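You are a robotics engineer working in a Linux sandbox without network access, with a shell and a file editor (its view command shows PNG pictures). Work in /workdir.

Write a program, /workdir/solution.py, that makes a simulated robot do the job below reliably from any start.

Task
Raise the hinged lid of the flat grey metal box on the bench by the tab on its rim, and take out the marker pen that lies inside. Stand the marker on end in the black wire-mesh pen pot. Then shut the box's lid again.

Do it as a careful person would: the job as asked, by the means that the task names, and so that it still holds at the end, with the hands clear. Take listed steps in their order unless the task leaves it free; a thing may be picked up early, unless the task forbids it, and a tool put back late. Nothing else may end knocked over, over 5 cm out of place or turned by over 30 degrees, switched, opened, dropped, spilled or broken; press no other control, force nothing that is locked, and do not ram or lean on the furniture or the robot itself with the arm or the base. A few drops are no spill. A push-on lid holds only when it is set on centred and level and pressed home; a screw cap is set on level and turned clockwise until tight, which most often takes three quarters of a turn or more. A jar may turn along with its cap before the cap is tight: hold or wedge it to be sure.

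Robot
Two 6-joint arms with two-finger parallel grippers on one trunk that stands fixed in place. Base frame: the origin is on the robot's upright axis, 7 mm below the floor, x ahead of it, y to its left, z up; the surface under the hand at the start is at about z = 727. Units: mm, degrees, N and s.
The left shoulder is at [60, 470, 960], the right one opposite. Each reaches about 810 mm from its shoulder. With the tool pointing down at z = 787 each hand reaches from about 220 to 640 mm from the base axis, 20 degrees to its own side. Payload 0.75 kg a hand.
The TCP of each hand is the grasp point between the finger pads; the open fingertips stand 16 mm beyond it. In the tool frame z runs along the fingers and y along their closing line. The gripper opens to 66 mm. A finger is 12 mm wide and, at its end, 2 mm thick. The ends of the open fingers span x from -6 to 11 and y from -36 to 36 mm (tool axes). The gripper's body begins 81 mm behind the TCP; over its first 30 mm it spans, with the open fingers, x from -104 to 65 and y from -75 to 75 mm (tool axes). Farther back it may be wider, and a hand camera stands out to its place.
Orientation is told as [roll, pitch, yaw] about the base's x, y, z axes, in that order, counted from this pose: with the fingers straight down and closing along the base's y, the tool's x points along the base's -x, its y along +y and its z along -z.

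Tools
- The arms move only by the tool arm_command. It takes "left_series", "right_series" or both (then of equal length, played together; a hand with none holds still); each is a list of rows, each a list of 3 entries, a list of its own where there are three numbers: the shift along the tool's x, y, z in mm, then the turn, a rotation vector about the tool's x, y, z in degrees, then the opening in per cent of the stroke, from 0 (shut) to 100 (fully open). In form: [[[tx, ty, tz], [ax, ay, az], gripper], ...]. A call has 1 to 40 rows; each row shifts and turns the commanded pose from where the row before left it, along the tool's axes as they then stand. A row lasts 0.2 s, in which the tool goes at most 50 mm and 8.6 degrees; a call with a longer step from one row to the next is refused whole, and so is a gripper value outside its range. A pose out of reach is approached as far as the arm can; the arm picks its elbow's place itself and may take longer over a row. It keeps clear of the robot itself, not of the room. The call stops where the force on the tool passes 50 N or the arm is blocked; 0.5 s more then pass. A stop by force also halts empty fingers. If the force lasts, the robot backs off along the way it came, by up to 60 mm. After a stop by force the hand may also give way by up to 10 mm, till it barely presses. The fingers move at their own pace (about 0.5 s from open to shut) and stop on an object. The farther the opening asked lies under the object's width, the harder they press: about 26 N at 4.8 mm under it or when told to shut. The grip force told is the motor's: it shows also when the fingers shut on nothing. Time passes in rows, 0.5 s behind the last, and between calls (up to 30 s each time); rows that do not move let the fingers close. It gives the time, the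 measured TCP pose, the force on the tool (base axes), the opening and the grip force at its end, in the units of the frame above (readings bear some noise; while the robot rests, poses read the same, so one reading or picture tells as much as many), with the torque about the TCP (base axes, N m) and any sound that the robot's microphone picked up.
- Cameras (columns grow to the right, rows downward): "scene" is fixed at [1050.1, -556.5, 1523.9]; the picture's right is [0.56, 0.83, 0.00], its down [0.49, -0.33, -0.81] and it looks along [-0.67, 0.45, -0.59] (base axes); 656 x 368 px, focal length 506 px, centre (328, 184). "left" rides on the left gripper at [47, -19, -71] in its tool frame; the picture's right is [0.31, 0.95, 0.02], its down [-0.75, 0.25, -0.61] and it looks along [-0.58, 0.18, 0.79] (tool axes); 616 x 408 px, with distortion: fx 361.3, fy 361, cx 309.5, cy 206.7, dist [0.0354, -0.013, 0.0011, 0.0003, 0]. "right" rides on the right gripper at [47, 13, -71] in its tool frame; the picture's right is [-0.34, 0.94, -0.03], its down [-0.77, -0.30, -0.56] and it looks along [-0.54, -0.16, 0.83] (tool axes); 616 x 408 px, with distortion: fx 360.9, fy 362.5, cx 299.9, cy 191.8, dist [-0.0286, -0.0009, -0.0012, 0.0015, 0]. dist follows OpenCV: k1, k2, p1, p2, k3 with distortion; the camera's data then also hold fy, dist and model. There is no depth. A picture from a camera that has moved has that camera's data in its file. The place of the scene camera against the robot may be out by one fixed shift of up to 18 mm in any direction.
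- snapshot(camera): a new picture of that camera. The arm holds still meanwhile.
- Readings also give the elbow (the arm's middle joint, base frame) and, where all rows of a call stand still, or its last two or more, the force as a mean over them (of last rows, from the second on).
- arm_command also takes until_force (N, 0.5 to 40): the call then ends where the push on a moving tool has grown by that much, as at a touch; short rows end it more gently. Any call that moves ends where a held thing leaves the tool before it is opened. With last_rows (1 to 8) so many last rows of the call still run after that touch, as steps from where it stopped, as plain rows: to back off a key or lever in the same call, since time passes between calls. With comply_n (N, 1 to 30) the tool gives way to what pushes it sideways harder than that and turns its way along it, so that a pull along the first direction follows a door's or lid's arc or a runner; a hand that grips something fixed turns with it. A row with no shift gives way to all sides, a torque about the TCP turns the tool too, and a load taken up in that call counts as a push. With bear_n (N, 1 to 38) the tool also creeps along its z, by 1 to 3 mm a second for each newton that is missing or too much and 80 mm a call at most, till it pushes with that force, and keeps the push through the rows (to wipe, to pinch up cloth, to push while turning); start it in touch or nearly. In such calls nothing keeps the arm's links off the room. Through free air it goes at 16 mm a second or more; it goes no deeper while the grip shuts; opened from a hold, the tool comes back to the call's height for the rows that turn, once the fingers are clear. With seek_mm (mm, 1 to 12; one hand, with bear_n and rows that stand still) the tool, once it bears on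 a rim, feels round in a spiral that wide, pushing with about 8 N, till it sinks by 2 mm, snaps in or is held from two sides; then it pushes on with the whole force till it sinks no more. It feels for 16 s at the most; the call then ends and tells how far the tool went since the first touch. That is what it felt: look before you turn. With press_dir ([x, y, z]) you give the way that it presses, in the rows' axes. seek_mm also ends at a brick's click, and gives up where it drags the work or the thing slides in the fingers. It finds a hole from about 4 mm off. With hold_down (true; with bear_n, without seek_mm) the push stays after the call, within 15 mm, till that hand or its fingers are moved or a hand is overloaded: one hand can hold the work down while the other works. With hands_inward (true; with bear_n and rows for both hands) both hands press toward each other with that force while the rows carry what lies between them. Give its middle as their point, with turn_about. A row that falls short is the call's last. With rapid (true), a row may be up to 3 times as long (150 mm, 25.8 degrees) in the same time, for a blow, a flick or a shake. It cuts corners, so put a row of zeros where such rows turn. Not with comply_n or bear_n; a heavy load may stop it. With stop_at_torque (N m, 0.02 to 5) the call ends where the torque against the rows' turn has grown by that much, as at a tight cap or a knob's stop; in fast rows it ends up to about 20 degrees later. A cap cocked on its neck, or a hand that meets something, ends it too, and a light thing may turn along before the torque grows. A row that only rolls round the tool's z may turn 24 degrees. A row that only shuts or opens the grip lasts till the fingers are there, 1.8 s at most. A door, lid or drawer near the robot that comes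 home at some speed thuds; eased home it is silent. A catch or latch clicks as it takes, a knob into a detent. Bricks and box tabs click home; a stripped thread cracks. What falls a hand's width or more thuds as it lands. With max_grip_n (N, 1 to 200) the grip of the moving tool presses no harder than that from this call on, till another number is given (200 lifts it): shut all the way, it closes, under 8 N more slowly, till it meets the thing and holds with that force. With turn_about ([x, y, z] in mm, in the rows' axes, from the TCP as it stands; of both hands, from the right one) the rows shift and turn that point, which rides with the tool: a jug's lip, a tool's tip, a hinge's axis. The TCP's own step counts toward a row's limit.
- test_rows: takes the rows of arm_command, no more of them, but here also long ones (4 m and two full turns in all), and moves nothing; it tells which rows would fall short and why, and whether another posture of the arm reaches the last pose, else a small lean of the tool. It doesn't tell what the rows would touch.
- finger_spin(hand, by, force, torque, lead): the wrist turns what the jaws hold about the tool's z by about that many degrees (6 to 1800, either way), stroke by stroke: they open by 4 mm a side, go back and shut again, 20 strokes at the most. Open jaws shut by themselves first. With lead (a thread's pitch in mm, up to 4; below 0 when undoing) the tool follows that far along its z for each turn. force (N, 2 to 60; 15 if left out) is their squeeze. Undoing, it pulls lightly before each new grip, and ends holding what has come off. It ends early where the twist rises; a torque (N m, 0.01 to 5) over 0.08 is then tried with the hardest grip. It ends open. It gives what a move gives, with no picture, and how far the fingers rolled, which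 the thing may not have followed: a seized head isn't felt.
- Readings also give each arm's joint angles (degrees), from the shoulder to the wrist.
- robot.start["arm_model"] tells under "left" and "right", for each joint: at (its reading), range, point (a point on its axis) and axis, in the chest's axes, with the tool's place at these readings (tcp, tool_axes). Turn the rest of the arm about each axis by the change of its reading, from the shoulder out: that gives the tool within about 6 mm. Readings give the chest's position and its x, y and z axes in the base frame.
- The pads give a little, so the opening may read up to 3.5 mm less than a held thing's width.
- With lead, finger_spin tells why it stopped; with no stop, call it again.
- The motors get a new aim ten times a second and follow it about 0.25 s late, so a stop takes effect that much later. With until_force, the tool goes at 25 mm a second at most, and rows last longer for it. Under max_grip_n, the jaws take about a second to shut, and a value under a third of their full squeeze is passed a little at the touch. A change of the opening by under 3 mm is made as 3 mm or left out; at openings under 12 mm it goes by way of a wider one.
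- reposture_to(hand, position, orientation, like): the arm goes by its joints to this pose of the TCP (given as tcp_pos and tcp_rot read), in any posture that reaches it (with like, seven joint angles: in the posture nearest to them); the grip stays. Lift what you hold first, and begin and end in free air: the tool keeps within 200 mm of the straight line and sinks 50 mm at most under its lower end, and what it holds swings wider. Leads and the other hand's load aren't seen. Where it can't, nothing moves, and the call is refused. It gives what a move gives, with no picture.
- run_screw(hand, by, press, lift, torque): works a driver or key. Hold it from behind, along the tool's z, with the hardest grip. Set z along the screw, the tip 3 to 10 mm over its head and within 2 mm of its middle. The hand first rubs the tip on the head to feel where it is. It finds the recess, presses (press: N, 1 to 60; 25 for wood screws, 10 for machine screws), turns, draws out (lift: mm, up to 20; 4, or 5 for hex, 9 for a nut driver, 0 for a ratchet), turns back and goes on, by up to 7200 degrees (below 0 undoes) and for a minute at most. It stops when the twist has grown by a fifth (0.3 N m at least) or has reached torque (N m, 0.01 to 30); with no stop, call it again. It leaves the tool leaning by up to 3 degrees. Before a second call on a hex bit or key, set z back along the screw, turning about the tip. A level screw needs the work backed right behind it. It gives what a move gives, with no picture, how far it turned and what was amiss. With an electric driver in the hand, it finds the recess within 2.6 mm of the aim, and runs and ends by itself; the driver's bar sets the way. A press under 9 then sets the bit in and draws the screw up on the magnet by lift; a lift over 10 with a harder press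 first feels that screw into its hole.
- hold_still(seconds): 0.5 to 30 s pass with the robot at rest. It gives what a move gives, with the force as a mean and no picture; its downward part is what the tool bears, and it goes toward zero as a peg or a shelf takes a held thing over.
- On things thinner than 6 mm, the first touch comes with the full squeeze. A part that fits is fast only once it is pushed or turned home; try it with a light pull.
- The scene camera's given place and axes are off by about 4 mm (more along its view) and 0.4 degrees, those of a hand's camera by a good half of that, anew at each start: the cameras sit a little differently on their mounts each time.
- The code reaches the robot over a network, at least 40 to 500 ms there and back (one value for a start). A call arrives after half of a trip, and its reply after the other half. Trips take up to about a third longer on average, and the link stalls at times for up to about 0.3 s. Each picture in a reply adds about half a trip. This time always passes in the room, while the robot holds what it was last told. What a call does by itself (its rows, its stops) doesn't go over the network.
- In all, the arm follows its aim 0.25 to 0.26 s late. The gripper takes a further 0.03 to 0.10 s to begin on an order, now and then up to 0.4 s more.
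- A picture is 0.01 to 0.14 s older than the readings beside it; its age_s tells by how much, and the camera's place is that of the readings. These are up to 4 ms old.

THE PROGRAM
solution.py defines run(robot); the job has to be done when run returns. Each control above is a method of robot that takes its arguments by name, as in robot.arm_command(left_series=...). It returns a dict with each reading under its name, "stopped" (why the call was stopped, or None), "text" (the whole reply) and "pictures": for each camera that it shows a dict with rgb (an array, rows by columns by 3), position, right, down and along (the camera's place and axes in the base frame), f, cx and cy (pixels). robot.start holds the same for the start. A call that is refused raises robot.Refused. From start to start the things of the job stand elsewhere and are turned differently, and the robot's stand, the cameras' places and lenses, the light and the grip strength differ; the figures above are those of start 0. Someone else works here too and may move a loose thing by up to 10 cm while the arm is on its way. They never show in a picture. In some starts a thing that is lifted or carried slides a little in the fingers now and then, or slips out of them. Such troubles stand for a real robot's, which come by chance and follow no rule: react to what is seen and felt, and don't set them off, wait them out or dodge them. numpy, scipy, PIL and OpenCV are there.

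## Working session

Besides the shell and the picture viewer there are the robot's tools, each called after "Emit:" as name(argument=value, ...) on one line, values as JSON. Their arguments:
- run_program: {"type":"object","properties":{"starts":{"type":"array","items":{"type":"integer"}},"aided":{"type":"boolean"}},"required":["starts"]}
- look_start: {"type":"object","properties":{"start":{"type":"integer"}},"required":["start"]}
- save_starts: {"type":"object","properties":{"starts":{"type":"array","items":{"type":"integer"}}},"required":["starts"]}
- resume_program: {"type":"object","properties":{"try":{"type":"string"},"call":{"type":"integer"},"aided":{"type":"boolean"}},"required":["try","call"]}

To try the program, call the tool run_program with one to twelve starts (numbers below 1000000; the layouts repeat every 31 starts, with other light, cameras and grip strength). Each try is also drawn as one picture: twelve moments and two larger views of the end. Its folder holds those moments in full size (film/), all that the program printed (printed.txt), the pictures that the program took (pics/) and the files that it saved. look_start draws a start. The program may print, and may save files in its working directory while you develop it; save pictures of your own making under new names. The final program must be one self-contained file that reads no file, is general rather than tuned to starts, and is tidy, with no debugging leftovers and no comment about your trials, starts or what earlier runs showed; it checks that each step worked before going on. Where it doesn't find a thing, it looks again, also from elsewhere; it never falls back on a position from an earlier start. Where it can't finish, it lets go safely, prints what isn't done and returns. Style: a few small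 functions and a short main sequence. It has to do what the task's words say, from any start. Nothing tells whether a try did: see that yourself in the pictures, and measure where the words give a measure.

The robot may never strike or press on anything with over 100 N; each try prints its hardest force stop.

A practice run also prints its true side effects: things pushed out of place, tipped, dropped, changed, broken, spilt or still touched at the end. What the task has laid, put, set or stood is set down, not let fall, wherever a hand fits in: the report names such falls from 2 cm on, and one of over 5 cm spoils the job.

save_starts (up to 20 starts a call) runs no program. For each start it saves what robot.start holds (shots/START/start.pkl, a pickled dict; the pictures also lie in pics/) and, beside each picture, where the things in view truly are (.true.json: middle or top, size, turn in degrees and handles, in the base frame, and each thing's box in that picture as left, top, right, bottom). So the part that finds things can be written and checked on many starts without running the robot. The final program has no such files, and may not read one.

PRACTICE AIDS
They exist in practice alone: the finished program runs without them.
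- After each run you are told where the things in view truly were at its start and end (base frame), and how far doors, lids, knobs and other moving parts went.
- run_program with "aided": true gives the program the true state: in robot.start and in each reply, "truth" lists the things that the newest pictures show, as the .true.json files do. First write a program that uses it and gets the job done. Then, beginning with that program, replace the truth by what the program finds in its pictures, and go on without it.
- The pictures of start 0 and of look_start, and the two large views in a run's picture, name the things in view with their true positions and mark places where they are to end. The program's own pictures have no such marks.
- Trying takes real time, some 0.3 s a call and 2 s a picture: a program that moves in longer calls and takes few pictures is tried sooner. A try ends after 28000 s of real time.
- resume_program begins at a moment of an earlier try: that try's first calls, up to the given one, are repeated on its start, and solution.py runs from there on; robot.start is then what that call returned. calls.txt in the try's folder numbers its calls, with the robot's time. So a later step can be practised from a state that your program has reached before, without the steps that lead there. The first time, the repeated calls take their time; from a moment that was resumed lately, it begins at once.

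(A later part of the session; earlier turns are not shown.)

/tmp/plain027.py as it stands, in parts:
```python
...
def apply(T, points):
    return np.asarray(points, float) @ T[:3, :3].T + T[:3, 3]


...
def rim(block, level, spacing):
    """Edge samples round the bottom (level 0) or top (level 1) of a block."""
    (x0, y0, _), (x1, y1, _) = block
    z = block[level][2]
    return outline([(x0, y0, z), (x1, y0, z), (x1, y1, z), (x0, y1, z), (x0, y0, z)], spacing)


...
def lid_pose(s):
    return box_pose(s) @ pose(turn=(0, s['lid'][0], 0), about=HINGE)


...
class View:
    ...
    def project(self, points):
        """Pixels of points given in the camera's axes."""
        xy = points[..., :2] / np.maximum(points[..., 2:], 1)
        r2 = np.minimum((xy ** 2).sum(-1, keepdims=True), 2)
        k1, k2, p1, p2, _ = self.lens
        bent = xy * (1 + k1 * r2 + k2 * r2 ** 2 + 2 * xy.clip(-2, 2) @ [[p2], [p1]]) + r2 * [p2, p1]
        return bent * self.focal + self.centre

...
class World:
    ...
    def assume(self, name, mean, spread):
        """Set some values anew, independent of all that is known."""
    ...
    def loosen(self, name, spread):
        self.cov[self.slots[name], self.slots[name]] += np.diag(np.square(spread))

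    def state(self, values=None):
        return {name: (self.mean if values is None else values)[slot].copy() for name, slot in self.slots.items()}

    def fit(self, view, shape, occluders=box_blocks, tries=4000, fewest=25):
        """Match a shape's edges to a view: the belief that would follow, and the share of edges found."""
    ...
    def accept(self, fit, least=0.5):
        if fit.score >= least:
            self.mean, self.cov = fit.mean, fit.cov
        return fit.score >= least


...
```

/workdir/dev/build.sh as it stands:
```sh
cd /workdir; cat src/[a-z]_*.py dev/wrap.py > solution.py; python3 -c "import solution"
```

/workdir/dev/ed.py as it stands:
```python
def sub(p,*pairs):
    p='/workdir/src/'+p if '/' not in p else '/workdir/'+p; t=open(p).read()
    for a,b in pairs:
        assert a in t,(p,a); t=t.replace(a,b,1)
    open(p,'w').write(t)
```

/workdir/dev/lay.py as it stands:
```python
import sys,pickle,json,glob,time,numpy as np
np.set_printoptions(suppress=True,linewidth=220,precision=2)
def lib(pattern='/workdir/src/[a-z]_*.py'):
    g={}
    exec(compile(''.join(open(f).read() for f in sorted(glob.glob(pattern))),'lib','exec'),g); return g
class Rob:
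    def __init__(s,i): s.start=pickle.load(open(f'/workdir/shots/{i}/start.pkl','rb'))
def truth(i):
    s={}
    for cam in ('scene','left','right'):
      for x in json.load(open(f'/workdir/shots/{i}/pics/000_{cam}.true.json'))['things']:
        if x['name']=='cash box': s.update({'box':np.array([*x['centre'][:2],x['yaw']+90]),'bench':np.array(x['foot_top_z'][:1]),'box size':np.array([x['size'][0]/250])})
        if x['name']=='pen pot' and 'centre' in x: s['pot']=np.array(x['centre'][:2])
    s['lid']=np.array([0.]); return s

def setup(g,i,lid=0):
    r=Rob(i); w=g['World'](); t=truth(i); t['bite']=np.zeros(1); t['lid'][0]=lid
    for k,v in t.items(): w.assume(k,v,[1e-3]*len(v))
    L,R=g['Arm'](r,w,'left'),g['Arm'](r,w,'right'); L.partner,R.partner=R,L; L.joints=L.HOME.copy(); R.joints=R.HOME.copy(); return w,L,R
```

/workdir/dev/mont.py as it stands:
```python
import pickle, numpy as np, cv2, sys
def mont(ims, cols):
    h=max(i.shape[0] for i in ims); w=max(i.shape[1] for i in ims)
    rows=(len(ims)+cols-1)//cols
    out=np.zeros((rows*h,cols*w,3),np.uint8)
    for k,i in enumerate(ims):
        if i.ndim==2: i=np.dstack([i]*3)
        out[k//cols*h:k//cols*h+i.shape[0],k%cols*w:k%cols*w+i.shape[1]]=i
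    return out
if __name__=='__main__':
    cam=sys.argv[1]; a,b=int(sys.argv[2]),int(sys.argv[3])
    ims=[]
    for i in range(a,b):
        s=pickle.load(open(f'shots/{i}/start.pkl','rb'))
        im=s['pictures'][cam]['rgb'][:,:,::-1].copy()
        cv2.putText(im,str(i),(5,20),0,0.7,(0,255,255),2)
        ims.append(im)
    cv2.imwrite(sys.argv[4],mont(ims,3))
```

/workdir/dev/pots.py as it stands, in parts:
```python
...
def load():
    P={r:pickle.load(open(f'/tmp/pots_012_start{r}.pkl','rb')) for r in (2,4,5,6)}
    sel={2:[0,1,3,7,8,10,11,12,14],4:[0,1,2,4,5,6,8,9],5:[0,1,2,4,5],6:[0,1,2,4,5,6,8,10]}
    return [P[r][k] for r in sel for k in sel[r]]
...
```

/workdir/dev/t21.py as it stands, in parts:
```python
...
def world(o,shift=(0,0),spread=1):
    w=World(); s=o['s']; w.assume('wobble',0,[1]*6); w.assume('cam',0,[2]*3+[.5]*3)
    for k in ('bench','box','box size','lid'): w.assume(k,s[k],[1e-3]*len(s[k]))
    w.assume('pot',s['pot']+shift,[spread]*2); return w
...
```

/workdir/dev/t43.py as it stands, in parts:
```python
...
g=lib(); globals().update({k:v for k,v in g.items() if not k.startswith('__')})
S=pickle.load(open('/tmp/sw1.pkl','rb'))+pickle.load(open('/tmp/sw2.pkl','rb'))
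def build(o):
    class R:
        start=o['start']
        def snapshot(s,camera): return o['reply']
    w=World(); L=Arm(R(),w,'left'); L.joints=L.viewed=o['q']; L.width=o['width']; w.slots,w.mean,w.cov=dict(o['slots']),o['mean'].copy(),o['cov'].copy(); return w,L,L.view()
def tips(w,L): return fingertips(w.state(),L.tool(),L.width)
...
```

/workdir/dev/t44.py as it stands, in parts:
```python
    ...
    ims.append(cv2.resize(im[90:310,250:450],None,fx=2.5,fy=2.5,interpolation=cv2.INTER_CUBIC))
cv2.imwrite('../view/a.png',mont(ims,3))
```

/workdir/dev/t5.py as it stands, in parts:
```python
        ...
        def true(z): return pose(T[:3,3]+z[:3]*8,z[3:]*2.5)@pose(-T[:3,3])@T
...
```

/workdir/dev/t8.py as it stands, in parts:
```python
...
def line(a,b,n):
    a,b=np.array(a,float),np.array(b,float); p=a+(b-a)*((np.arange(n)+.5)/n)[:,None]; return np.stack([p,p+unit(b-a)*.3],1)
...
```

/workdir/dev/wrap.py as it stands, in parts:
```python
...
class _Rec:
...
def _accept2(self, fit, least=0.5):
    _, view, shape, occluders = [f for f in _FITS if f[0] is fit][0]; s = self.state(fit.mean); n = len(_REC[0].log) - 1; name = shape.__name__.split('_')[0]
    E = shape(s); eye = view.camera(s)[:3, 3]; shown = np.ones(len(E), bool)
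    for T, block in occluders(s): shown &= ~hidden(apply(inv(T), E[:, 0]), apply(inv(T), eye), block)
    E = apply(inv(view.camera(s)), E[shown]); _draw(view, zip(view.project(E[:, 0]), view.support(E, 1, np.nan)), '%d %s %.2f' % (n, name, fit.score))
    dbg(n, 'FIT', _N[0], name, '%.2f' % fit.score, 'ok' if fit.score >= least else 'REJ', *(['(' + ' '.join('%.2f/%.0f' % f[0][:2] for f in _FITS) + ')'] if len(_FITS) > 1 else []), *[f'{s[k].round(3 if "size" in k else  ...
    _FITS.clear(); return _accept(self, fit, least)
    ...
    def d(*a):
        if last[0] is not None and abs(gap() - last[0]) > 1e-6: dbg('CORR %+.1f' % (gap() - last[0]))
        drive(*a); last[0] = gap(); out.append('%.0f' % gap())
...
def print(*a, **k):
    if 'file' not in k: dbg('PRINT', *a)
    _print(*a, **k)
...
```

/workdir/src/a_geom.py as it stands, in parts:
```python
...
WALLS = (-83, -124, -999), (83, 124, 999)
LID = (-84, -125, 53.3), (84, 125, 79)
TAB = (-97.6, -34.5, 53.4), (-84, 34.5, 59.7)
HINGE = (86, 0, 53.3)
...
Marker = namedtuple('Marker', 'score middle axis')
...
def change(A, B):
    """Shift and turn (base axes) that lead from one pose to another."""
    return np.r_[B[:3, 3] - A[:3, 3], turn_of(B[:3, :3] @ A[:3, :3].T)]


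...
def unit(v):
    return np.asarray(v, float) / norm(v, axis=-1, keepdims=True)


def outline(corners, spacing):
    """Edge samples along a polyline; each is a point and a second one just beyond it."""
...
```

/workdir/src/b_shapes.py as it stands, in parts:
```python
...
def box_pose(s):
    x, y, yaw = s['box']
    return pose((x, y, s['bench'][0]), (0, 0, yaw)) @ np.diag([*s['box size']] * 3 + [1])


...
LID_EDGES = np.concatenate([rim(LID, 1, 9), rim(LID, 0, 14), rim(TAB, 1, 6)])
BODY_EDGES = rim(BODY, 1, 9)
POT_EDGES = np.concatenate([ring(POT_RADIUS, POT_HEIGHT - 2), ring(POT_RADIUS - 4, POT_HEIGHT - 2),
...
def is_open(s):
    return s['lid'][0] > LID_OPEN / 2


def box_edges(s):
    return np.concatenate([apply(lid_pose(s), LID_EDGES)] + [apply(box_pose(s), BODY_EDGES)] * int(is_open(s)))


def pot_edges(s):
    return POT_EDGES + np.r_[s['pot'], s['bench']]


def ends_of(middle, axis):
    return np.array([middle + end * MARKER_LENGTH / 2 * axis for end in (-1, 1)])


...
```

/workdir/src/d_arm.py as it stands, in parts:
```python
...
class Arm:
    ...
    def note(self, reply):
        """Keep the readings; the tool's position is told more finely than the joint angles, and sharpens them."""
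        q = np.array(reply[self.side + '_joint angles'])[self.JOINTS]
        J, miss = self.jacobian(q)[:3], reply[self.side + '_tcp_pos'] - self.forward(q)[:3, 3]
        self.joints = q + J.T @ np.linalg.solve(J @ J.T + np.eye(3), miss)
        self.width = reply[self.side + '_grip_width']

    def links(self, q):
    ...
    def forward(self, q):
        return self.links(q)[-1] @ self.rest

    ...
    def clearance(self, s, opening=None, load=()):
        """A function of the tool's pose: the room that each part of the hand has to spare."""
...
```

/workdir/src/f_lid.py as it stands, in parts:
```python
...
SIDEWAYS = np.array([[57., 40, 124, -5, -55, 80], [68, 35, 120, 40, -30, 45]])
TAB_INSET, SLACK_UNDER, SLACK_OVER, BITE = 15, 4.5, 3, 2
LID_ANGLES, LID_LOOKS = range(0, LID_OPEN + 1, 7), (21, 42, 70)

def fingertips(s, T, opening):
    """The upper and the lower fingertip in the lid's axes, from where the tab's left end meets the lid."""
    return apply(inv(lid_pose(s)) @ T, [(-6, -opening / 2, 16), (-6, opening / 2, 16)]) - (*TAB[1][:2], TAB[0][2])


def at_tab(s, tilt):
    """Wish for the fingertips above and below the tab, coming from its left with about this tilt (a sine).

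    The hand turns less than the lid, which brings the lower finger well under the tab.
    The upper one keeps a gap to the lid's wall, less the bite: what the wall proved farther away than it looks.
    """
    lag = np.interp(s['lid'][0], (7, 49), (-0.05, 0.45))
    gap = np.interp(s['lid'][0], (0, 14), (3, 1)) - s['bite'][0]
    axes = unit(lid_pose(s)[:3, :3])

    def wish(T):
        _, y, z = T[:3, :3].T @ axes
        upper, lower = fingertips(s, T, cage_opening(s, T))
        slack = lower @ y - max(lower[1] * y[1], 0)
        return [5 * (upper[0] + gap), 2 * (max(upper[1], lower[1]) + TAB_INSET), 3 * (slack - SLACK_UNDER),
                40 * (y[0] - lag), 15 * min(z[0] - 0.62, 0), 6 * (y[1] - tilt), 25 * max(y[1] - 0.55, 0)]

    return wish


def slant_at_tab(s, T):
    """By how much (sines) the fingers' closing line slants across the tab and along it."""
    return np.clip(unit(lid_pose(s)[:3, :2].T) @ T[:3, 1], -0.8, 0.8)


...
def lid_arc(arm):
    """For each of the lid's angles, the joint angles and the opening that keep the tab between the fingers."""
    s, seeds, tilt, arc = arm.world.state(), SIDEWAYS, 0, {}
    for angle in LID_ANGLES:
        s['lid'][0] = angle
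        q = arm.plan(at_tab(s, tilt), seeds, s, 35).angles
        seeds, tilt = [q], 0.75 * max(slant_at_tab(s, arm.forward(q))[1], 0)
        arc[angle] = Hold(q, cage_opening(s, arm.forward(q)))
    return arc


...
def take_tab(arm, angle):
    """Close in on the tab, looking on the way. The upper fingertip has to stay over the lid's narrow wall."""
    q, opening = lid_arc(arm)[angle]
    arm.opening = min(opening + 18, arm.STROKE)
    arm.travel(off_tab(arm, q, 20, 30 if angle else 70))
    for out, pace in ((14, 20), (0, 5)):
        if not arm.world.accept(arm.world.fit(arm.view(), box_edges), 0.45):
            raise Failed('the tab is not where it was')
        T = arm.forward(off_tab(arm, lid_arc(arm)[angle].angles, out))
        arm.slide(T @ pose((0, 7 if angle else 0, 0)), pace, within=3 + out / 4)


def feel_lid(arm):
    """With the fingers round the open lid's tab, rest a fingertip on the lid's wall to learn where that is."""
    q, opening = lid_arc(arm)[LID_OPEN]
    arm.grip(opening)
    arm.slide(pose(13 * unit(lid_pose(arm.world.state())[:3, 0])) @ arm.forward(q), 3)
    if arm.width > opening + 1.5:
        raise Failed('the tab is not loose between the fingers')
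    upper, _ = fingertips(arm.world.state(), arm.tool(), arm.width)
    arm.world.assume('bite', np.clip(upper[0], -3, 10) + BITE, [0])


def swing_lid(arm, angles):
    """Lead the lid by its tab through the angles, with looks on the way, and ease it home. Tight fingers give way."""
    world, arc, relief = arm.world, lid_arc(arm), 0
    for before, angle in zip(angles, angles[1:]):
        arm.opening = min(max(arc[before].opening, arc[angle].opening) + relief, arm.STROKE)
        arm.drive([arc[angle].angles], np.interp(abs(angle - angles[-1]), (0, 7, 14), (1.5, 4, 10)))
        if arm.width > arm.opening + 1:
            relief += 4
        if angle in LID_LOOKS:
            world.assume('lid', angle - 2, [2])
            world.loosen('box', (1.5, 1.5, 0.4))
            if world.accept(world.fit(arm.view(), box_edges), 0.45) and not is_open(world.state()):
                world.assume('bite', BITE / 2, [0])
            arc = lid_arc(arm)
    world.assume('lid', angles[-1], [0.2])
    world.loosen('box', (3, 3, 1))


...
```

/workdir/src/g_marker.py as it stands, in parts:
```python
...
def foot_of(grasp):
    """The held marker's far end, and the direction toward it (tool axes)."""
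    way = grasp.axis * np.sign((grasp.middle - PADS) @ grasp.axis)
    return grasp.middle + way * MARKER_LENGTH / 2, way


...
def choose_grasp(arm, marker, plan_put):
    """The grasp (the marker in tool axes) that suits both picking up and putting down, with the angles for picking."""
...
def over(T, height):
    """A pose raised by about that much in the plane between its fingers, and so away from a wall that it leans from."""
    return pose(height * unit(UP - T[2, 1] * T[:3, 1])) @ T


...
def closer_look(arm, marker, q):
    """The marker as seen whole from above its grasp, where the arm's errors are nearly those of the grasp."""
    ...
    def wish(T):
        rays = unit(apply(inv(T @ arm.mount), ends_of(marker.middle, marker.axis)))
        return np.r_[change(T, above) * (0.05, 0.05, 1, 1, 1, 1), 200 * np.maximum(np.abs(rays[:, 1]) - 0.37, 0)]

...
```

View /workdir/view/a.png

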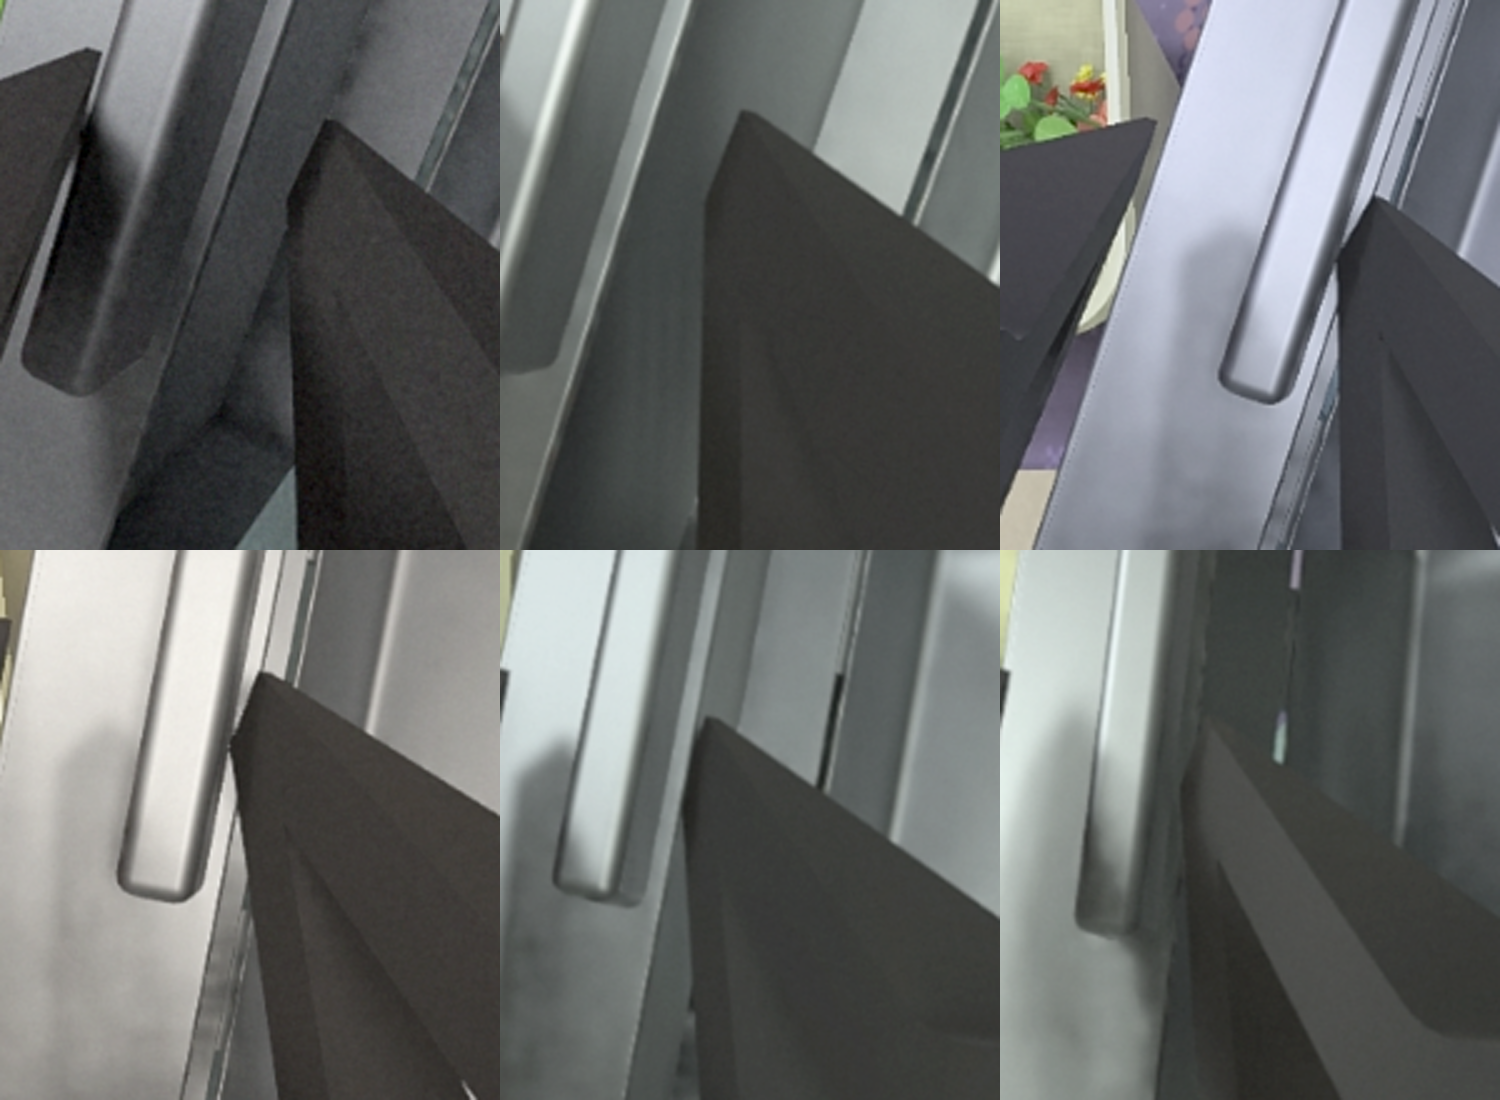

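```bash
cd /workdir/dev; python3 - <<'E'
import json
for i in (0,3,14,20):
  for x in json.load(open(f'/workdir/shots/{i}/pics/000_scene.true.json'))['things']:
    if x['name'].startswith('cash box'): print(i,{k:v for k,v in x.items() if k not in('box','name')})
E
cat > t45.py <<'E'
from t43 import *
# profile across the wall, in the lid's own z (mm), averaged along the tab: plane x=-84 (wall)
ims=[]
for o in S[::3]:
    w,L,view=build(o); f=w.fit(view,box_edges)
    if not w.accept(f,0.45): continue
    s=w.state(); C=inv(view.camera(s))@lid_pose(s); eye=inv(C)[:3,3]
    z,y=np.meshgrid(np.arange(85,44,-.125),np.arange(-5,55,.5))
    P=view.project(apply(C,np.dstack([0*z-84,y,z]))).astype(np.float32)
    im=cv2.remap(view.rgb[:,:,::-1].copy(),P,None,cv2.INTER_CUBIC); im=(255*(im/max(im.max(),1))**.7).astype(np.uint8)
    for zz,xx in ((79,-84),(53.3,-84),(59.7,-97.6),(53.4,-97.6)):
        k=int((85-(eye[2]+(zz-eye[2])*(-84-eye[0])/(xx-eye[0])))*8); cv2.line(im,(k,0),(k,12),(0,0,255) if xx==-84 else (0,255,0),1)
    cv2.putText(im,'%s %d eye%.0f'%(o['run'][-2:],s['lid'][0],eye[2]),(2,115),0,.5,(0,255,255),1); ims.append(im)
cv2.imwrite('../view/a.png',mont(ims,4))
E
python3 t45.py
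```

```text
0 {'centre': [415.0, 23.0, 800.0], 'moves': 'turns', 'axis': [-0.05, 1.0, 0.0], 'pivot': [503.0, 27.0, 779.0], 'now': -0.0, 'shut_open': [0.0, 105.0]}
0 {'centre': [419.0, 23.0, 753.0], 'size': [245.0, 165.0, 52.0], 'yaw': -87.0, 'tilt': 0, 'foot_top_z': [727.0, 779.0]}
3 {'centre': [380.0, 5.0, 788.0], 'moves': 'turns', 'axis': [-0.16, 0.99, 0.0], 'pivot': [464.0, 19.0, 768.0], 'now': -0.0, 'shut_open': [0.0, 105.0]}
3 {'centre': [383.0, 6.0, 742.0], 'size': [238.0, 160.0, 51.0], 'yaw': -81.0, 'tilt': 0, 'foot_top_z': [717.0, 767.0]}
14 {'centre': [379.0, 45.0, 787.0], 'moves': 'turns', 'axis': [0.03, 1.0, 0.0], 'pivot': [471.0, 42.0, 765.0], 'now': -0.0, 'shut_open': [0.0, 105.0]}
14 {'centre': [383.0, 45.0, 738.0], 'size': [256.0, 172.0, 54.0], 'yaw': -92.0, 'tilt': 0, 'foot_top_z': [711.0, 765.0]}
20 {'centre': [420.0, 68.0, 787.0], 'moves': 'turns', 'axis': [0.1, 0.99, 0.0], 'pivot': [504.0, 60.0, 768.0], 'now': -0.0, 'shut_open': [0.0, 105.0]}
20 {'centre': [424.0, 68.0, 742.0], 'size': [234.0, 157.0, 50.0], 'yaw': -96.0, 'tilt': 0, 'foot_top_z': [717.0, 767.0]}
```

View /workdir/view/a.png

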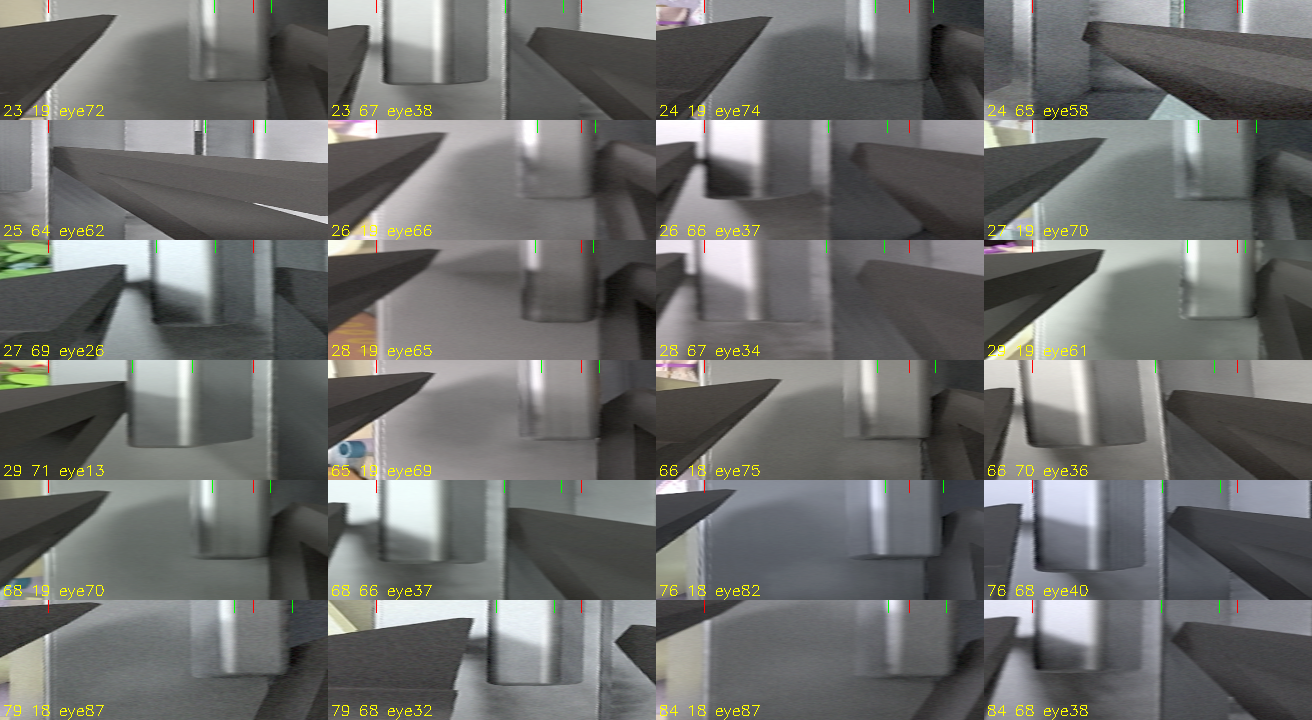

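```bash
cd /workdir/dev; cat > t46.py <<'E'
from t43 import *
import t43
def setc(top,t0,t1,extra,sp=(9,14,6)):
    g['LID']=L=(-84,-125,53.3),(84,125,top); g['TAB']=T=(-97.6,-34.5,t0),(-84,34.5,t1)
    g['LID_EDGES']=np.concatenate([rim(L,1,sp[0]),rim(L,0,sp[1]),rim(T,1,sp[2])]+[rim(T,0,sp[2])]*extra)
Q=[o for o in S if o['mean'][o['slots']['lid']][0]<50 and not (o['run'].endswith('24') and o['n']==91)]
B=[build(o) for o in Q]
for c in eval(sys.argv[1]):
  for lo in (0,3):
    setc(*c); R=[]
    for o,(w,L,view) in zip(Q,B):
        w.mean,w.cov=o['mean'].copy(),o['cov'].copy(); w.loosen('box',(lo,lo/2,lo/8)); g0=-tips(w,L)[0,0]; f=w.fit(view,box_edges); w.accept(f,0); R.append((f.score,*-tips(w,L)[:,0],-tips(w,L)[0,0]-g0))
    R=np.array(R); st=[i for i,o in enumerate(Q) if o['run'][-2:] in('76','66','24') and o['opening'] and o['mean'][o['slots']['lid']][0]>30]
    cl=[i for i,o in enumerate(Q) if o['run'][-2:] in('76','66','24','28','68','26') and not o['opening'] and o['mean'][o['slots']['lid']][0]>30]
    print(c,lo,'score %.3f min %.2f'%(R[:,0].mean(),R[:,0].min()),'upper gap pct',np.percentile(R[:,1],[0,10,50,90,100]).round(1),'stub lower',R[st,2].round(1),'closing',R[cl,1].round(0))
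E
(OMP_NUM_THREADS=1 python3 t46.py "[(79,53.4,59.7,0),(80.5,55.5,61.7,0),(80.5,55.5,61.7,1)]" > /tmp/a.txt 2>&1 &) ; OMP_NUM_THREADS=1 python3 t46.py "[(81.3,55.7,62,0),(79.5,55.4,61.4,0),(80.5,55.5,62.4,0)]"; sleep 8; cat /tmp/a.txt
```

```text
(81.3, 55.7, 62, 0) 0 score 0.674 min 0.43 upper gap pct [-9.6 -1.6  2.1  5.5  8.9] stub lower [-2.9 -5.7 -3.4] closing [-3. -1.  4. -3. -1. -3.]
(81.3, 55.7, 62, 0) 3 score 0.680 min 0.48 upper gap pct [-9.  -1.6  2.1  6.4  9.4] stub lower [-1.1 -5.2 -2.6] closing [-4. -2.  5. -2. -2. -1.]
(79.5, 55.4, 61.4, 0) 0 score 0.670 min 0.48 upper gap pct [-9.9 -5.3 -0.4  2.7  5.6] stub lower [-4.9 -6.3 -6.2] closing [-5. -5. -1. -6. -3. -6.]
(79.5, 55.4, 61.4, 0) 3 score 0.673 min 0.48 upper gap pct [-9.5 -6.  -1.1  2.8  6. ] stub lower [-4.9 -6.1 -6.6] closing [-6. -6. -1. -6. -5. -5.]
(80.5, 55.5, 62.4, 0) 0 score 0.677 min 0.49 upper gap pct [-7.4 -3.8  0.8  3.9  7. ] stub lower [-3.3 -7.2 -4.7] closing [-4. -3. -2. -5. -3. -4.]
(80.5, 55.5, 62.4, 0) 3 score 0.678 min 0.47 upper gap pct [-6.4 -4.   0.8  4.3  7.2] stub lower [-2.5 -7.3 -4.1] closing [-6. -3.  1. -4. -4. -4.]
```

```bash
cat /tmp/a.txt; cd /workdir/dev; (OMP_NUM_THREADS=1 python3 t46.py "[(81.3,55.5,62.4,0,(5,5,5)),(82.3,55.6,62.6,0)]" > /tmp/b.txt 2>&1 &) ; OMP_NUM_THREADS=1 python3 t46.py "[(81.3,55.5,62.4,0),(81.3,55.5,62.4,1,(5,5,5))]"; sleep 15; cat /tmp/b.txt
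```

```text
bash:  7880 Killed                     OMP_NUM_THREADS=1 python3 t46.py "[(81.3,55.5,62.4,0),(81.3,55.5,62.4,1,(5,5,5))]"
```

```bash
cd /workdir/dev; sleep 20; cat /tmp/b.txt; pkill -f t46.py; python3 t46.py "[(79,53.4,59.7,0),(81.3,55.5,62.4,0),(81.3,55.5,62.4,1,(5,5,5))]"
```

```text
(79, 53.4, 59.7, 0) 0 score 0.625 min 0.41 upper gap pct [-7.1 -2.   1.7  5.4  8.5] stub lower [-3.6 -5.3 -4.5] closing [-3. -1.  1. -4. -1. -4.]
(79, 53.4, 59.7, 0) 3 score 0.622 min 0.37 upper gap pct [-7.3 -2.4  1.9  6.2  8.7] stub lower [-3.  -4.6 -3.8] closing [-4. -1.  0. -4. -1. -4.]
(81.3, 55.5, 62.4, 0) 0 score 0.680 min 0.45 upper gap pct [-7.3 -2.   1.3  5.1  8.9] stub lower [-3.6 -5.8 -3.6] closing [-4. -2.  1. -3. -2. -3.]
(81.3, 55.5, 62.4, 0) 3 score 0.683 min 0.49 upper gap pct [-6.9 -2.   2.   6.4  9.3] stub lower [-1.3 -5.4 -2.6] closing [-4. -2.  4. -3. -2. -3.]
(81.3, 55.5, 62.4, 1, (5, 5, 5)) 0 score 0.670 min 0.50 upper gap pct [-4.  -1.4  3.   6.9  9.3] stub lower [-0.8 -3.8 -2.3] closing [-3. -1.  5. -2. -1. -1.]
(81.3, 55.5, 62.4, 1, (5, 5, 5)) 3 score 0.674 min 0.52 upper gap pct [-3.6 -1.2  3.5  8.  10.3] stub lower [ 0.3 -1.6 -1.5] closing [ 1. -1.  6. -1. -1.  0.]
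```

```bash
cd /workdir/dev; python3 - <<'E'
from ed import sub
sub('a_geom.py',("LID = (-84, -125, 53.3), (84, 125, 79)","LID = (-84, -125, 53.3), (84, 125, 81.3)"),("TAB = (-97.6, -34.5, 53.4), (-84, 34.5, 59.7)","TAB = (-97.6, -34.5, 55.5), (-84, 34.5, 62.4)"))
sub('b_shapes.py',("BODY_EDGES =","TAB_EDGES = np.concatenate([rim(TAB, 0, 5), *(outline([(-84, -60, z), (-84, 90, z)], 7) for _, _, z in LID)])\nBODY_EDGES ="),
("def pot_edges(s):",'''def tab_edges(s):
    """The box's edges, with more of them at the tab for a look from close by."""
    return np.concatenate([box_edges(s), apply(lid_pose(s), TAB_EDGES)])


def pot_edges(s):'''))
sub('d_arm.py',("        self.width = reply[self.side + '_grip_width']\n","        self.width, self.pinching = reply[self.side + '_grip_width'], reply[self.side + '_finger_force'] > 6\n"))
sub('f_lid.py',
("TAB_INSET, SLACK_UNDER, SLACK_OVER, BITE = 15, 4.5, 3, 2","TAB_INSET, SLACK_UNDER, SLACK_OVER = 17, 4.2, 2.7"),
("(21, 42, 70)","(21, 49)"),
("""    The upper one keeps a gap to the lid's wall, less the bite: what the wall proved farther away than it looks.
""","""    The upper one keeps a gap to the lid's wall, widest where a push would shift the box most,
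    less the bite: what the wall proved farther away than it looks.
"""),
("(0, 14), (3, 1)) - s['bite'][0]","(0, 14, 49, 63, 77, 91), (3.5, 1, 1.5, 4, 3, -1)) - s['bite'][0]"),
('''that keep the tab between the fingers."""
    s, seeds, tilt, arc''','''that keep the tab between the fingers.

    While the lid is low the hand is tilted, so that the lower fingertip clears the rim's step behind the tab.
    """
    s, seeds, tilt, arc'''),
("at_tab(s, tilt), seeds, s, 35)","at_tab(s, max(tilt, np.interp(angle, (0, 14, 42, 49), (0.1, 0.35, 0.35, 0)))), seeds, s, 35)"),
("arm.world.fit(arm.view(), box_edges), 0.45","arm.world.fit(arm.view(), tab_edges), 0.45"),
("if arm.width > opening + 1.5:","if arm.pinching and arm.width > opening + 1.5:"),
("np.clip(upper[0], -3, 10) + BITE","np.clip(upper[0], -5, 8)"),
("""        if arm.width > arm.opening + 1:
            relief += 4
""","""        relief += 4 * arm.pinching
"""),
("world.loosen('box', (1.5, 1.5, 0.4))","world.loosen('box', (3, 2, 0.5))"),
("""box_edges), 0.45) and not is_open(world.state()):
                world.assume('bite', BITE / 2, [0])""","""tab_edges), 0.45):
                world.assume('bite', 0, [0])"""))
sub('g_marker.py',("""        return np.r_[change(T, above) * (0.05, 0.05, 1, 1, 1, 1), 200 * np.maximum(np.abs(rays[:, 1]) - 0.37, 0)]""",
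"""        shift, turn = change(T, above).reshape(2, 3)
        return np.r_[shift * (0.05, 0.05, 0.3), shift @ T[:3, 1], turn, 200 * np.maximum(np.abs(rays[:, 1]) - 0.37, 0)]"""))
E
cat > t47.py <<'E'
from lay import *
g=lib(); globals().update({k:v for k,v in g.items() if not k.startswith('__')})
rng=np.random.default_rng(int(sys.argv[1]))
class Got(Exception): pass
for i in map(int,sys.argv[2:]):
    w,L,R=setup(g,i); arc=lid_arc(L); s=w.state(); row=[]
    for a in (0,14,28,42,56,77,105):
        s['lid'][0]=a; T=L.forward(arc[a].angles); u,l=fingertips(s,T,arc[a].opening); row.append('%.2f/%.0f/%.0f/%.0f'%(slant_at_tab(s,T)[1],arc[a].opening,l[0],L.clearance(s,35)(T)[:16].min()))
    print(i,*row,'dq',max(np.abs(arc[a+7].angles-arc[a].angles).max() for a in range(0,105,7)).round())
    w.assume('lid',105,[.01]); s=w.state(); B=box_pose(s); row=[]
    for k in range(3):
        ax=unit(B[:3,1])*(-1)**k; m=Marker(1,apply(B,(*(rng.uniform(-1,1,2)*(60,50)*(k>0)),13)),ax)
        c=choose_grasp(R,m,plan_stand)
        def tr(q,*a): raise Got(q)
        R.travel=tr
        try: closer_look(R,m,c.angles)
        except Got as e: q=e.args[0]
        T=R.forward(q); d=change(over(R.forward(c.angles),110),T); rays=unit(apply(inv(T@R.mount),ends_of(m.middle,m.axis)))
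        row.append('sl%.0f $%.0f %s t%.0f ray%.2f,%.2f'%(np.degrees(np.arcsin(foot_of(c.grasp)[1][0].clip(-1,1))),c.cost,d[:3].round().astype(int).tolist(),norm(d[3:]),*np.abs(rays[:,:2]).max(0)))
    print('   ',*row,sep=' | ')
E
(OMP_NUM_THREADS=1 python3 t47.py 0 3 4 6 14 17 22 > /tmp/a.txt 2>&1 &); OMP_NUM_THREADS=1 python3 t47.py 1 0 23 24 28 11 19; sleep 10; cat /tmp/a.txt
```

```text
0 0.44/28/-5/-0 0.34/23/-0/17 0.34/25/4/21 0.34/26/8/25 0.19/22/7/29 0.07/19/6/29 -0.00/17/9/18 dq 10.0
    | sl70 $0 [-3, 60, 0] t1 ray0.17,0.37 | sl80 $5 [-2, 61, -1] t9 ray0.13,0.38 | sl70 $0 [-3, 62, 0] t0 ray0.17,0.37
23 0.35/24/-5/-0 0.34/23/-0/28 0.34/25/4/33 0.35/26/9/39 0.19/22/8/44 0.07/19/6/47 -0.01/17/10/32 dq 11.0
    | sl60 $1 [-1, 38, 1] t3 ray0.07,0.37 | sl70 $16 [0, 60, 1] t3 ray0.09,0.37 | sl60 $6 [-1, 42, 1] t2 ray0.07,0.37
24 0.31/23/-5/-0 0.33/23/-0/18 0.34/25/4/29 0.35/26/8/40 0.19/22/7/48 0.07/19/5/68 -0.07/19/9/22 dq 26.0
    | sl50 $1 [1, 4, 0] t0 ray0.04,0.37 | sl60 $1 [4, 20, 1] t3 ray0.06,0.37 | sl60 $10 [5, 21, 1] t3 ray0.06,0.37
28 0.50/31/-5/-0 0.35/24/-0/28 0.34/25/4/30 0.34/26/9/30 0.19/22/8/33 0.06/19/6/25 0.05/18/10/24 dq 16.0
    | sl60 $1 [-11, 37, 0] t0 ray0.09,0.37 | sl70 $5 [-16, 58, 0] t0 ray0.10,0.37 | sl60 $1 [-11, 37, 0] t0 ray0.09,0.37
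11 0.28/22/-5/-0 0.33/23/-0/7 0.34/25/4/14 0.35/26/8/21 0.19/22/7/26 0.06/19/5/31 -0.24/24/11/9 dq 14.0
    | sl80 $3 [10, 75, -1] t3 ray0.12,0.37 | sl-60 $10 [-11, -80, -2] t1 ray0.07,0.37 | sl70 $7 [8, 60, 0] t1 ray0.14,0.37
19 0.29/22/-5/-0 0.33/23/-0/11 0.34/25/4/19 0.35/26/8/28 0.19/22/7/34 0.06/19/5/44 -0.13/20/10/11 dq 16.0
    | sl70 $1 [10, 51, 0] t0 ray0.12,0.37 | sl70 $1 [9, 44, 1] t3 ray0.12,0.37 | sl70 $1 [8, 41, 1] t4 ray0.11,0.37
3 0.59/37/-6/-1 0.36/24/-0/3 0.34/25/4/18 0.34/26/9/29 0.19/22/8/33 0.07/19/6/27 0.03/18/9/22 dq 9.0
    | sl-60 $7 [14, -88, -3] t1 ray0.10,0.37 | sl80 $25 [-15, 85, 0] t1 ray0.10,0.37 | sl70 $7 [-10, 66, 0] t0 ray0.14,0.37
4 0.48/30/-5/-1 0.34/24/-0/11 0.34/25/4/17 0.34/26/8/23 0.19/22/7/29 0.06/19/5/32 -0.01/17/9/19 dq 11.0
    | sl-70 $15 [0, -49, -1] t0 ray0.15,0.37 | sl-60 $8 [0, -72, -2] t1 ray0.15,0.37 | sl80 $14 [0, 65, 0] t4 ray0.17,0.37
6 0.55/35/-6/-0 0.35/24/-0/14 0.34/25/4/33 0.34/26/9/35 0.19/22/8/38 0.07/19/6/32 0.01/17/9/25 dq 11.0
    | sl-70 $15 [1, -64, -1] t0 ray0.07,0.37 | sl80 $26 [-2, 91, 0] t1 ray0.11,0.37 | sl-60 $20 [2, -88, -3] t1 ray0.09,0.37
14 0.51/31/-5/-1 0.35/24/-0/9 0.34/25/4/14 0.34/26/8/20 0.19/22/7/26 0.07/19/5/31 -0.01/17/9/19 dq 11.0
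    | sl80 $11 [4, 75, -1] t5 ray0.17,0.38 | sl80 $18 [3, 80, -1] t2 ray0.14,0.37 | sl80 $10 [3, 67, -1] t8 ray0.15,0.38
17 0.33/24/-8/-5 0.42/27/-0/-1 0.34/25/4/11 0.34/26/9/23 0.19/22/7/29 0.07/19/6/33 -0.00/17/9/26 dq 36.0
    | sl70 $1 [-1, 71, 0] t0 ray0.11,0.37 | sl70 $19 [0, 72, 0] t0 ray0.14,0.37 | sl70 $2 [-1, 72, 0] t0 ray0.12,0.37
22 0.65/44/-9/-4 0.48/30/0/-0 0.34/25/4/8 0.34/26/9/30 0.19/22/8/36 0.06/19/6/41 -0.00/17/9/36 dq 23.0
    | sl50 $1 [-7, 40, 2] t2 ray0.12,0.37 | sl60 $40 [-7, 49, 2] t6 ray0.13,0.38 | sl70 $4 [-11, 67, 2] t8 ray0.09,0.38
```

```bash
cd /workdir && sed -i "s/name = shape.__name__.split('_')\[0\]/name = shape.__name__.split('_')[0].replace('tab', 'box')/" dev/wrap.py && sh dev/build.sh && awk 'length>120{print FILENAME": "FNR": "length}' src/*.py
```

```text
(no output)
```

Emit:
run_program(starts=[76,66,65,24], aided=true)

```text
start 76: the program ran to its end; ended at 238 s after 97 calls; force stops 0; side effects: none; picture: runs/029_start76/film.png
truly, at the start (base frame, mm): cash box lid middle [379.0, 45.0, 787.0], turned to -0.0 degrees (shut 0.0, open 105.0); pen pot top [403.0, -152.0, 715.0], turned -37.0 degrees; pen pot middle [403.0, -152.0, 760.0], turned -37.0 degrees; cash box middle [383.0, 45.0, 738.0], turned -92.0 degrees; orange carrying handle middle [440.0, -373.0, 781.0], turned to -0.0 degrees (shut 0.0, open 95.0); craft case lid middle [432.0, -380.0, 770.0], turned to -0.0 degrees (shut 0.0, open 112.0); orange clasp middle [392.0, -418.0, 754.0], turned to -0.0 degrees (shut 0.0, open 80.0); craft case middle [431.0, -381.0, 737.0], turned -47.0 degrees; card trimming middle [549.0, -272.0, 712.0], turned 71.0 degrees; beige film offcut middle [540.0, -297.0, 711.0], its own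 corners [[530.0, -284.0, 711.0], [536.0, -313.0, 711.0], [549.0, -310.0, 711.0], [543.0, -282.0, 711.0]], 100% lying open; card trimming middle [567.0, -259.0, 713.0], turned 36.0 degrees; card trimming middle [565.0, -296.0, 713.0], turned -13.0 degrees; pink film offcut middle [546.0, -329.0, 711.0], its own corners [[539.0, -322.0, 711.0], [542.0, -338.0, 711.0], [553.0, -336.0, 711.0], [549.0, -319.0, 711.0]], 100% lying open; card trimming middle [578.0, -281.0, 713.0], turned -47.0 degrees; green film offcut middle [579.0, -288.0, 712.0], its own corners [[560.0, -271.0, 713.0], [572.0, -312.0, 711.0], [598.0, -306.0, 715.0], [586.0, -264.0, 711.0]], 100% lying open; coral blossom sprig middle [667.0, -4.0, 749.0], turned -11.0 degrees
truly, at the end (base frame, mm): cash box lid middle [382.0, 41.0, 787.0], turned to -0.0 degrees (shut 0.0, open 105.0); marker pen middle [420.0, -145.0, 782.0], turned 41.0 degrees; orange carrying handle middle [440.0, -373.0, 781.0], turned to -0.0 degrees (shut 0.0, open 95.0); craft case lid middle [432.0, -380.0, 770.0], turned to -0.0 degrees (shut 0.0, open 112.0); orange clasp middle [392.0, -418.0, 754.0], turned to -0.0 degrees (shut 0.0, open 80.0); craft case middle [431.0, -381.0, 737.0], turned -47.0 degrees
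truly, parts that move: cash box lid turns from 0 (shut) to 105 (open) degrees: -0 at the start, -0 to 105 on the way, -0 at the end; orange carrying handle turns from 0 (shut) to 95 (open) degrees: -0 at the start, -0 to -0 on the way, -0 at the end; craft case lid turns from 0 (shut) to 112 (open) degrees: -0 at the start, -0 to -0 on the way, -0 at the end; orange clasp turns from 0 (shut) to 80 (open) degrees: -0 at the start, -0 to -0 on the way, -0 at the end

start 66: the program ran to its end; ended at 255 s after 99 calls; force stops 0; side effects: none; picture: runs/029_start66/film.png
truly, at the start (base frame, mm): cash box lid middle [385.0, 90.0, 806.0], turned to -0.0 degrees (shut 0.0, open 105.0); pen pot top [399.0, -97.0, 734.0], turned -67.0 degrees; pen pot middle [399.0, -97.0, 779.0], turned -67.0 degrees; orange carrying handle middle [445.0, -305.0, 800.0], turned to -0.0 degrees (shut 0.0, open 95.0); craft case lid middle [435.0, -307.0, 789.0], turned to -0.0 degrees (shut 0.0, open 112.0); orange clasp middle [380.0, -316.0, 773.0], turned to -0.0 degrees (shut 0.0, open 80.0); cash box middle [389.0, 90.0, 757.0], turned -90.0 degrees; craft case middle [433.0, -307.0, 756.0], turned -80.0 degrees; card trimming middle [542.0, -227.0, 732.0], turned 69.0 degrees; beige film offcut middle [532.0, -253.0, 730.0], its own corners [[522.0, -239.0, 730.0], [528.0, -268.0, 730.0], [541.0, -266.0, 730.0], [536.0, -237.0, 730.0]], 100% lying open; card trimming middle [560.0, -215.0, 732.0], turned 33.0 degrees; pink film offcut middle [536.0, -284.0, 730.0], its own corners [[530.0, -277.0, 730.0], [533.0, -293.0, 730.0], [543.0, -291.0, 730.0], [540.0, -275.0, 730.0]], 100% lying open; card trimming middle [557.0, -253.0, 732.0], turned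 -15.0 degrees; card trimming middle [570.0, -238.0, 732.0], turned -49.0 degrees; green film offcut middle [571.0, -245.0, 731.0], its own corners [[553.0, -227.0, 732.0], [564.0, -269.0, 730.0], [589.0, -263.0, 734.0], [579.0, -221.0, 730.0]], 100% lying open; card trimming middle [563.0, -262.0, 732.0], turned -55.0 degrees
truly, at the end (base frame, mm): cash box lid middle [396.0, 86.0, 806.0], turned to -0.0 degrees (shut 0.0, open 105.0); marker pen middle [391.0, -80.0, 801.0], turned 107.0 degrees; pen pot top [397.0, -98.0, 734.0], turned -67.0 degrees; orange carrying handle middle [445.0, -305.0, 800.0], turned to -0.0 degrees (shut 0.0, open 95.0); craft case lid middle [435.0, -307.0, 789.0], turned to -0.0 degrees (shut 0.0, open 112.0); craft case middle [433.0, -307.0, 756.0], turned -80.0 degrees
truly, parts that move: cash box lid turns from 0 (shut) to 105 (open) degrees: -0 at the start, -0 to 105 on the way, -0 at the end; orange carrying handle turns from 0 (shut) to 95 (open) degrees: -0 at the start, -0 to -0 on the way, -0 at the end; craft case lid turns from 0 (shut) to 112 (open) degrees: -0 at the start, -0 to -0 on the way, -0 at the end; orange clasp turns from 0 (shut) to 80 (open) degrees: -0 at the start, -0 to -0 on the way, -0 at the end

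start 65: the program ran to its end; ended at 266 s after 100 calls; force stops 0; side effects: none; picture: runs/029_start65/film.png
truly, at the start (base frame, mm): cash box lid middle [380.0, 5.0, 788.0], turned to -0.0 degrees (shut 0.0, open 105.0); pen pot top [389.0, -196.0, 721.0], turned 71.0 degrees; pen pot middle [389.0, -196.0, 766.0], turned 71.0 degrees; orange carrying handle middle [427.0, -403.0, 787.0], turned to -0.0 degrees (shut 0.0, open 95.0); craft case lid middle [416.0, -404.0, 776.0], turned to -0.0 degrees (shut 0.0, open 112.0); cash box middle [383.0, 6.0, 742.0], turned -81.0 degrees; orange clasp middle [361.0, -411.0, 760.0], turned to -0.0 degrees (shut 0.0, open 80.0); card trimming middle [529.0, -312.0, 719.0], turned 68.0 degrees; craft case middle [414.0, -405.0, 743.0], turned -83.0 degrees; card trimming middle [548.0, -300.0, 719.0], turned 33.0 degrees; beige film offcut middle [519.0, -337.0, 717.0], its own corners [[510.0, -323.0, 717.0], [514.0, -352.0, 717.0], [528.0, -350.0, 717.0], [523.0, -321.0, 717.0]], 100% lying open; card trimming middle [544.0, -336.0, 719.0], turned -18.0 degrees; card trimming middle [557.0, -322.0, 719.0], turned -50.0 degrees; green film offcut middle [558.0, -330.0, 718.0], its own corners [[540.0, -312.0, 718.0], [551.0, -353.0, 717.0], [576.0, -348.0, 719.0], [566.0, -305.0, 717.0]], 100% lying open; card trimming middle [550.0, -350.0, 719.0], turned -16.0 degrees; coral blossom sprig middle [661.0, -51.0, 755.0], turned -14.0 degrees
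truly, at the end (base frame, mm): cash box lid middle [382.0, 3.0, 788.0], turned to -0.0 degrees (shut 0.0, open 105.0); marker pen middle [396.0, -180.0, 787.0], turned 68.0 degrees; pen pot top [389.0, -196.0, 721.0], turned 71.0 degrees; orange carrying handle middle [427.0, -403.0, 787.0], turned to -0.0 degrees (shut 0.0, open 95.0); craft case lid middle [416.0, -404.0, 776.0], turned to -0.0 degrees (shut 0.0, open 112.0); craft case middle [414.0, -405.0, 743.0], turned -83.0 degrees; pen pot middle [389.0, -196.0, 766.0], turned 71.0 degrees
truly, parts that move: cash box lid turns from 0 (shut) to 105 (open) degrees: -0 at the start, -0 to 105 on the way, -0 at the end; orange carrying handle turns from 0 (shut) to 95 (open) degrees: -0 at the start, -0 to -0 on the way, -0 at the end; craft case lid turns from 0 (shut) to 112 (open) degrees: -0 at the start, -0 to -0 on the way, -0 at the end; orange clasp turns from 0 (shut) to 80 (open) degrees: -0 at the start, -0 to -0 on the way, -0 at the end

start 24: the program ran to its end; ended at 247 s after 97 calls; force stops 0; side effects: none; picture: runs/029_start24/film.png
truly, at the start (base frame, mm): cash box lid middle [431.0, 131.0, 802.0], turned to -0.0 degrees (shut 0.0, open 105.0); pen pot middle [363.0, -229.0, 776.0], turned 18.0 degrees; cash box middle [435.0, 130.0, 753.0], turned -102.0 degrees; orange clasp middle [468.0, -290.0, 770.0], turned to -0.0 degrees (shut 0.0, open 80.0); orange carrying handle middle [534.0, -289.0, 797.0], turned to -0.0 degrees (shut 0.0, open 95.0); craft case lid middle [523.0, -289.0, 786.0], turned to -0.0 degrees (shut 0.0, open 112.0); craft case middle [521.0, -289.0, 753.0], turned -90.0 degrees; card trimming middle [616.0, -212.0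, 729.0], turned 71.0 degrees; card trimming middle [633.0, -199.0, 729.0], turned 36.0 degrees
truly, at the end (base frame, mm): cash box lid middle [442.0, 128.0, 802.0], turned to -0.0 degrees (shut 0.0, open 105.0); marker pen middle [365.0, -230.0, 798.0], turned 100.0 degrees; orange clasp middle [468.0, -290.0, 770.0], turned to -0.0 degrees (shut 0.0, open 80.0); orange carrying handle middle [534.0, -289.0, 797.0], turned to -0.0 degrees (shut 0.0, open 95.0); pen pot middle [363.0, -229.0, 776.0], turned 18.0 degrees; craft case lid middle [523.0, -289.0, 786.0], turned to -0.0 degrees (shut 0.0, open 112.0)
truly, parts that move: cash box lid turns from 0 (shut) to 105 (open) degrees: -0 at the start, -0 to 105 on the way, -0 at the end; orange clasp turns from 0 (shut) to 80 (open) degrees: -0 at the start, -0 to -0 on the way, -0 at the end; orange carrying handle turns from 0 (shut) to 95 (open) degrees: -0 at the start, -0 to -0 on the way, -0 at the end; craft case lid turns from 0 (shut) to 112 (open) degrees: -0 at the start, -0 to -0 on the way, -0 at the end
```

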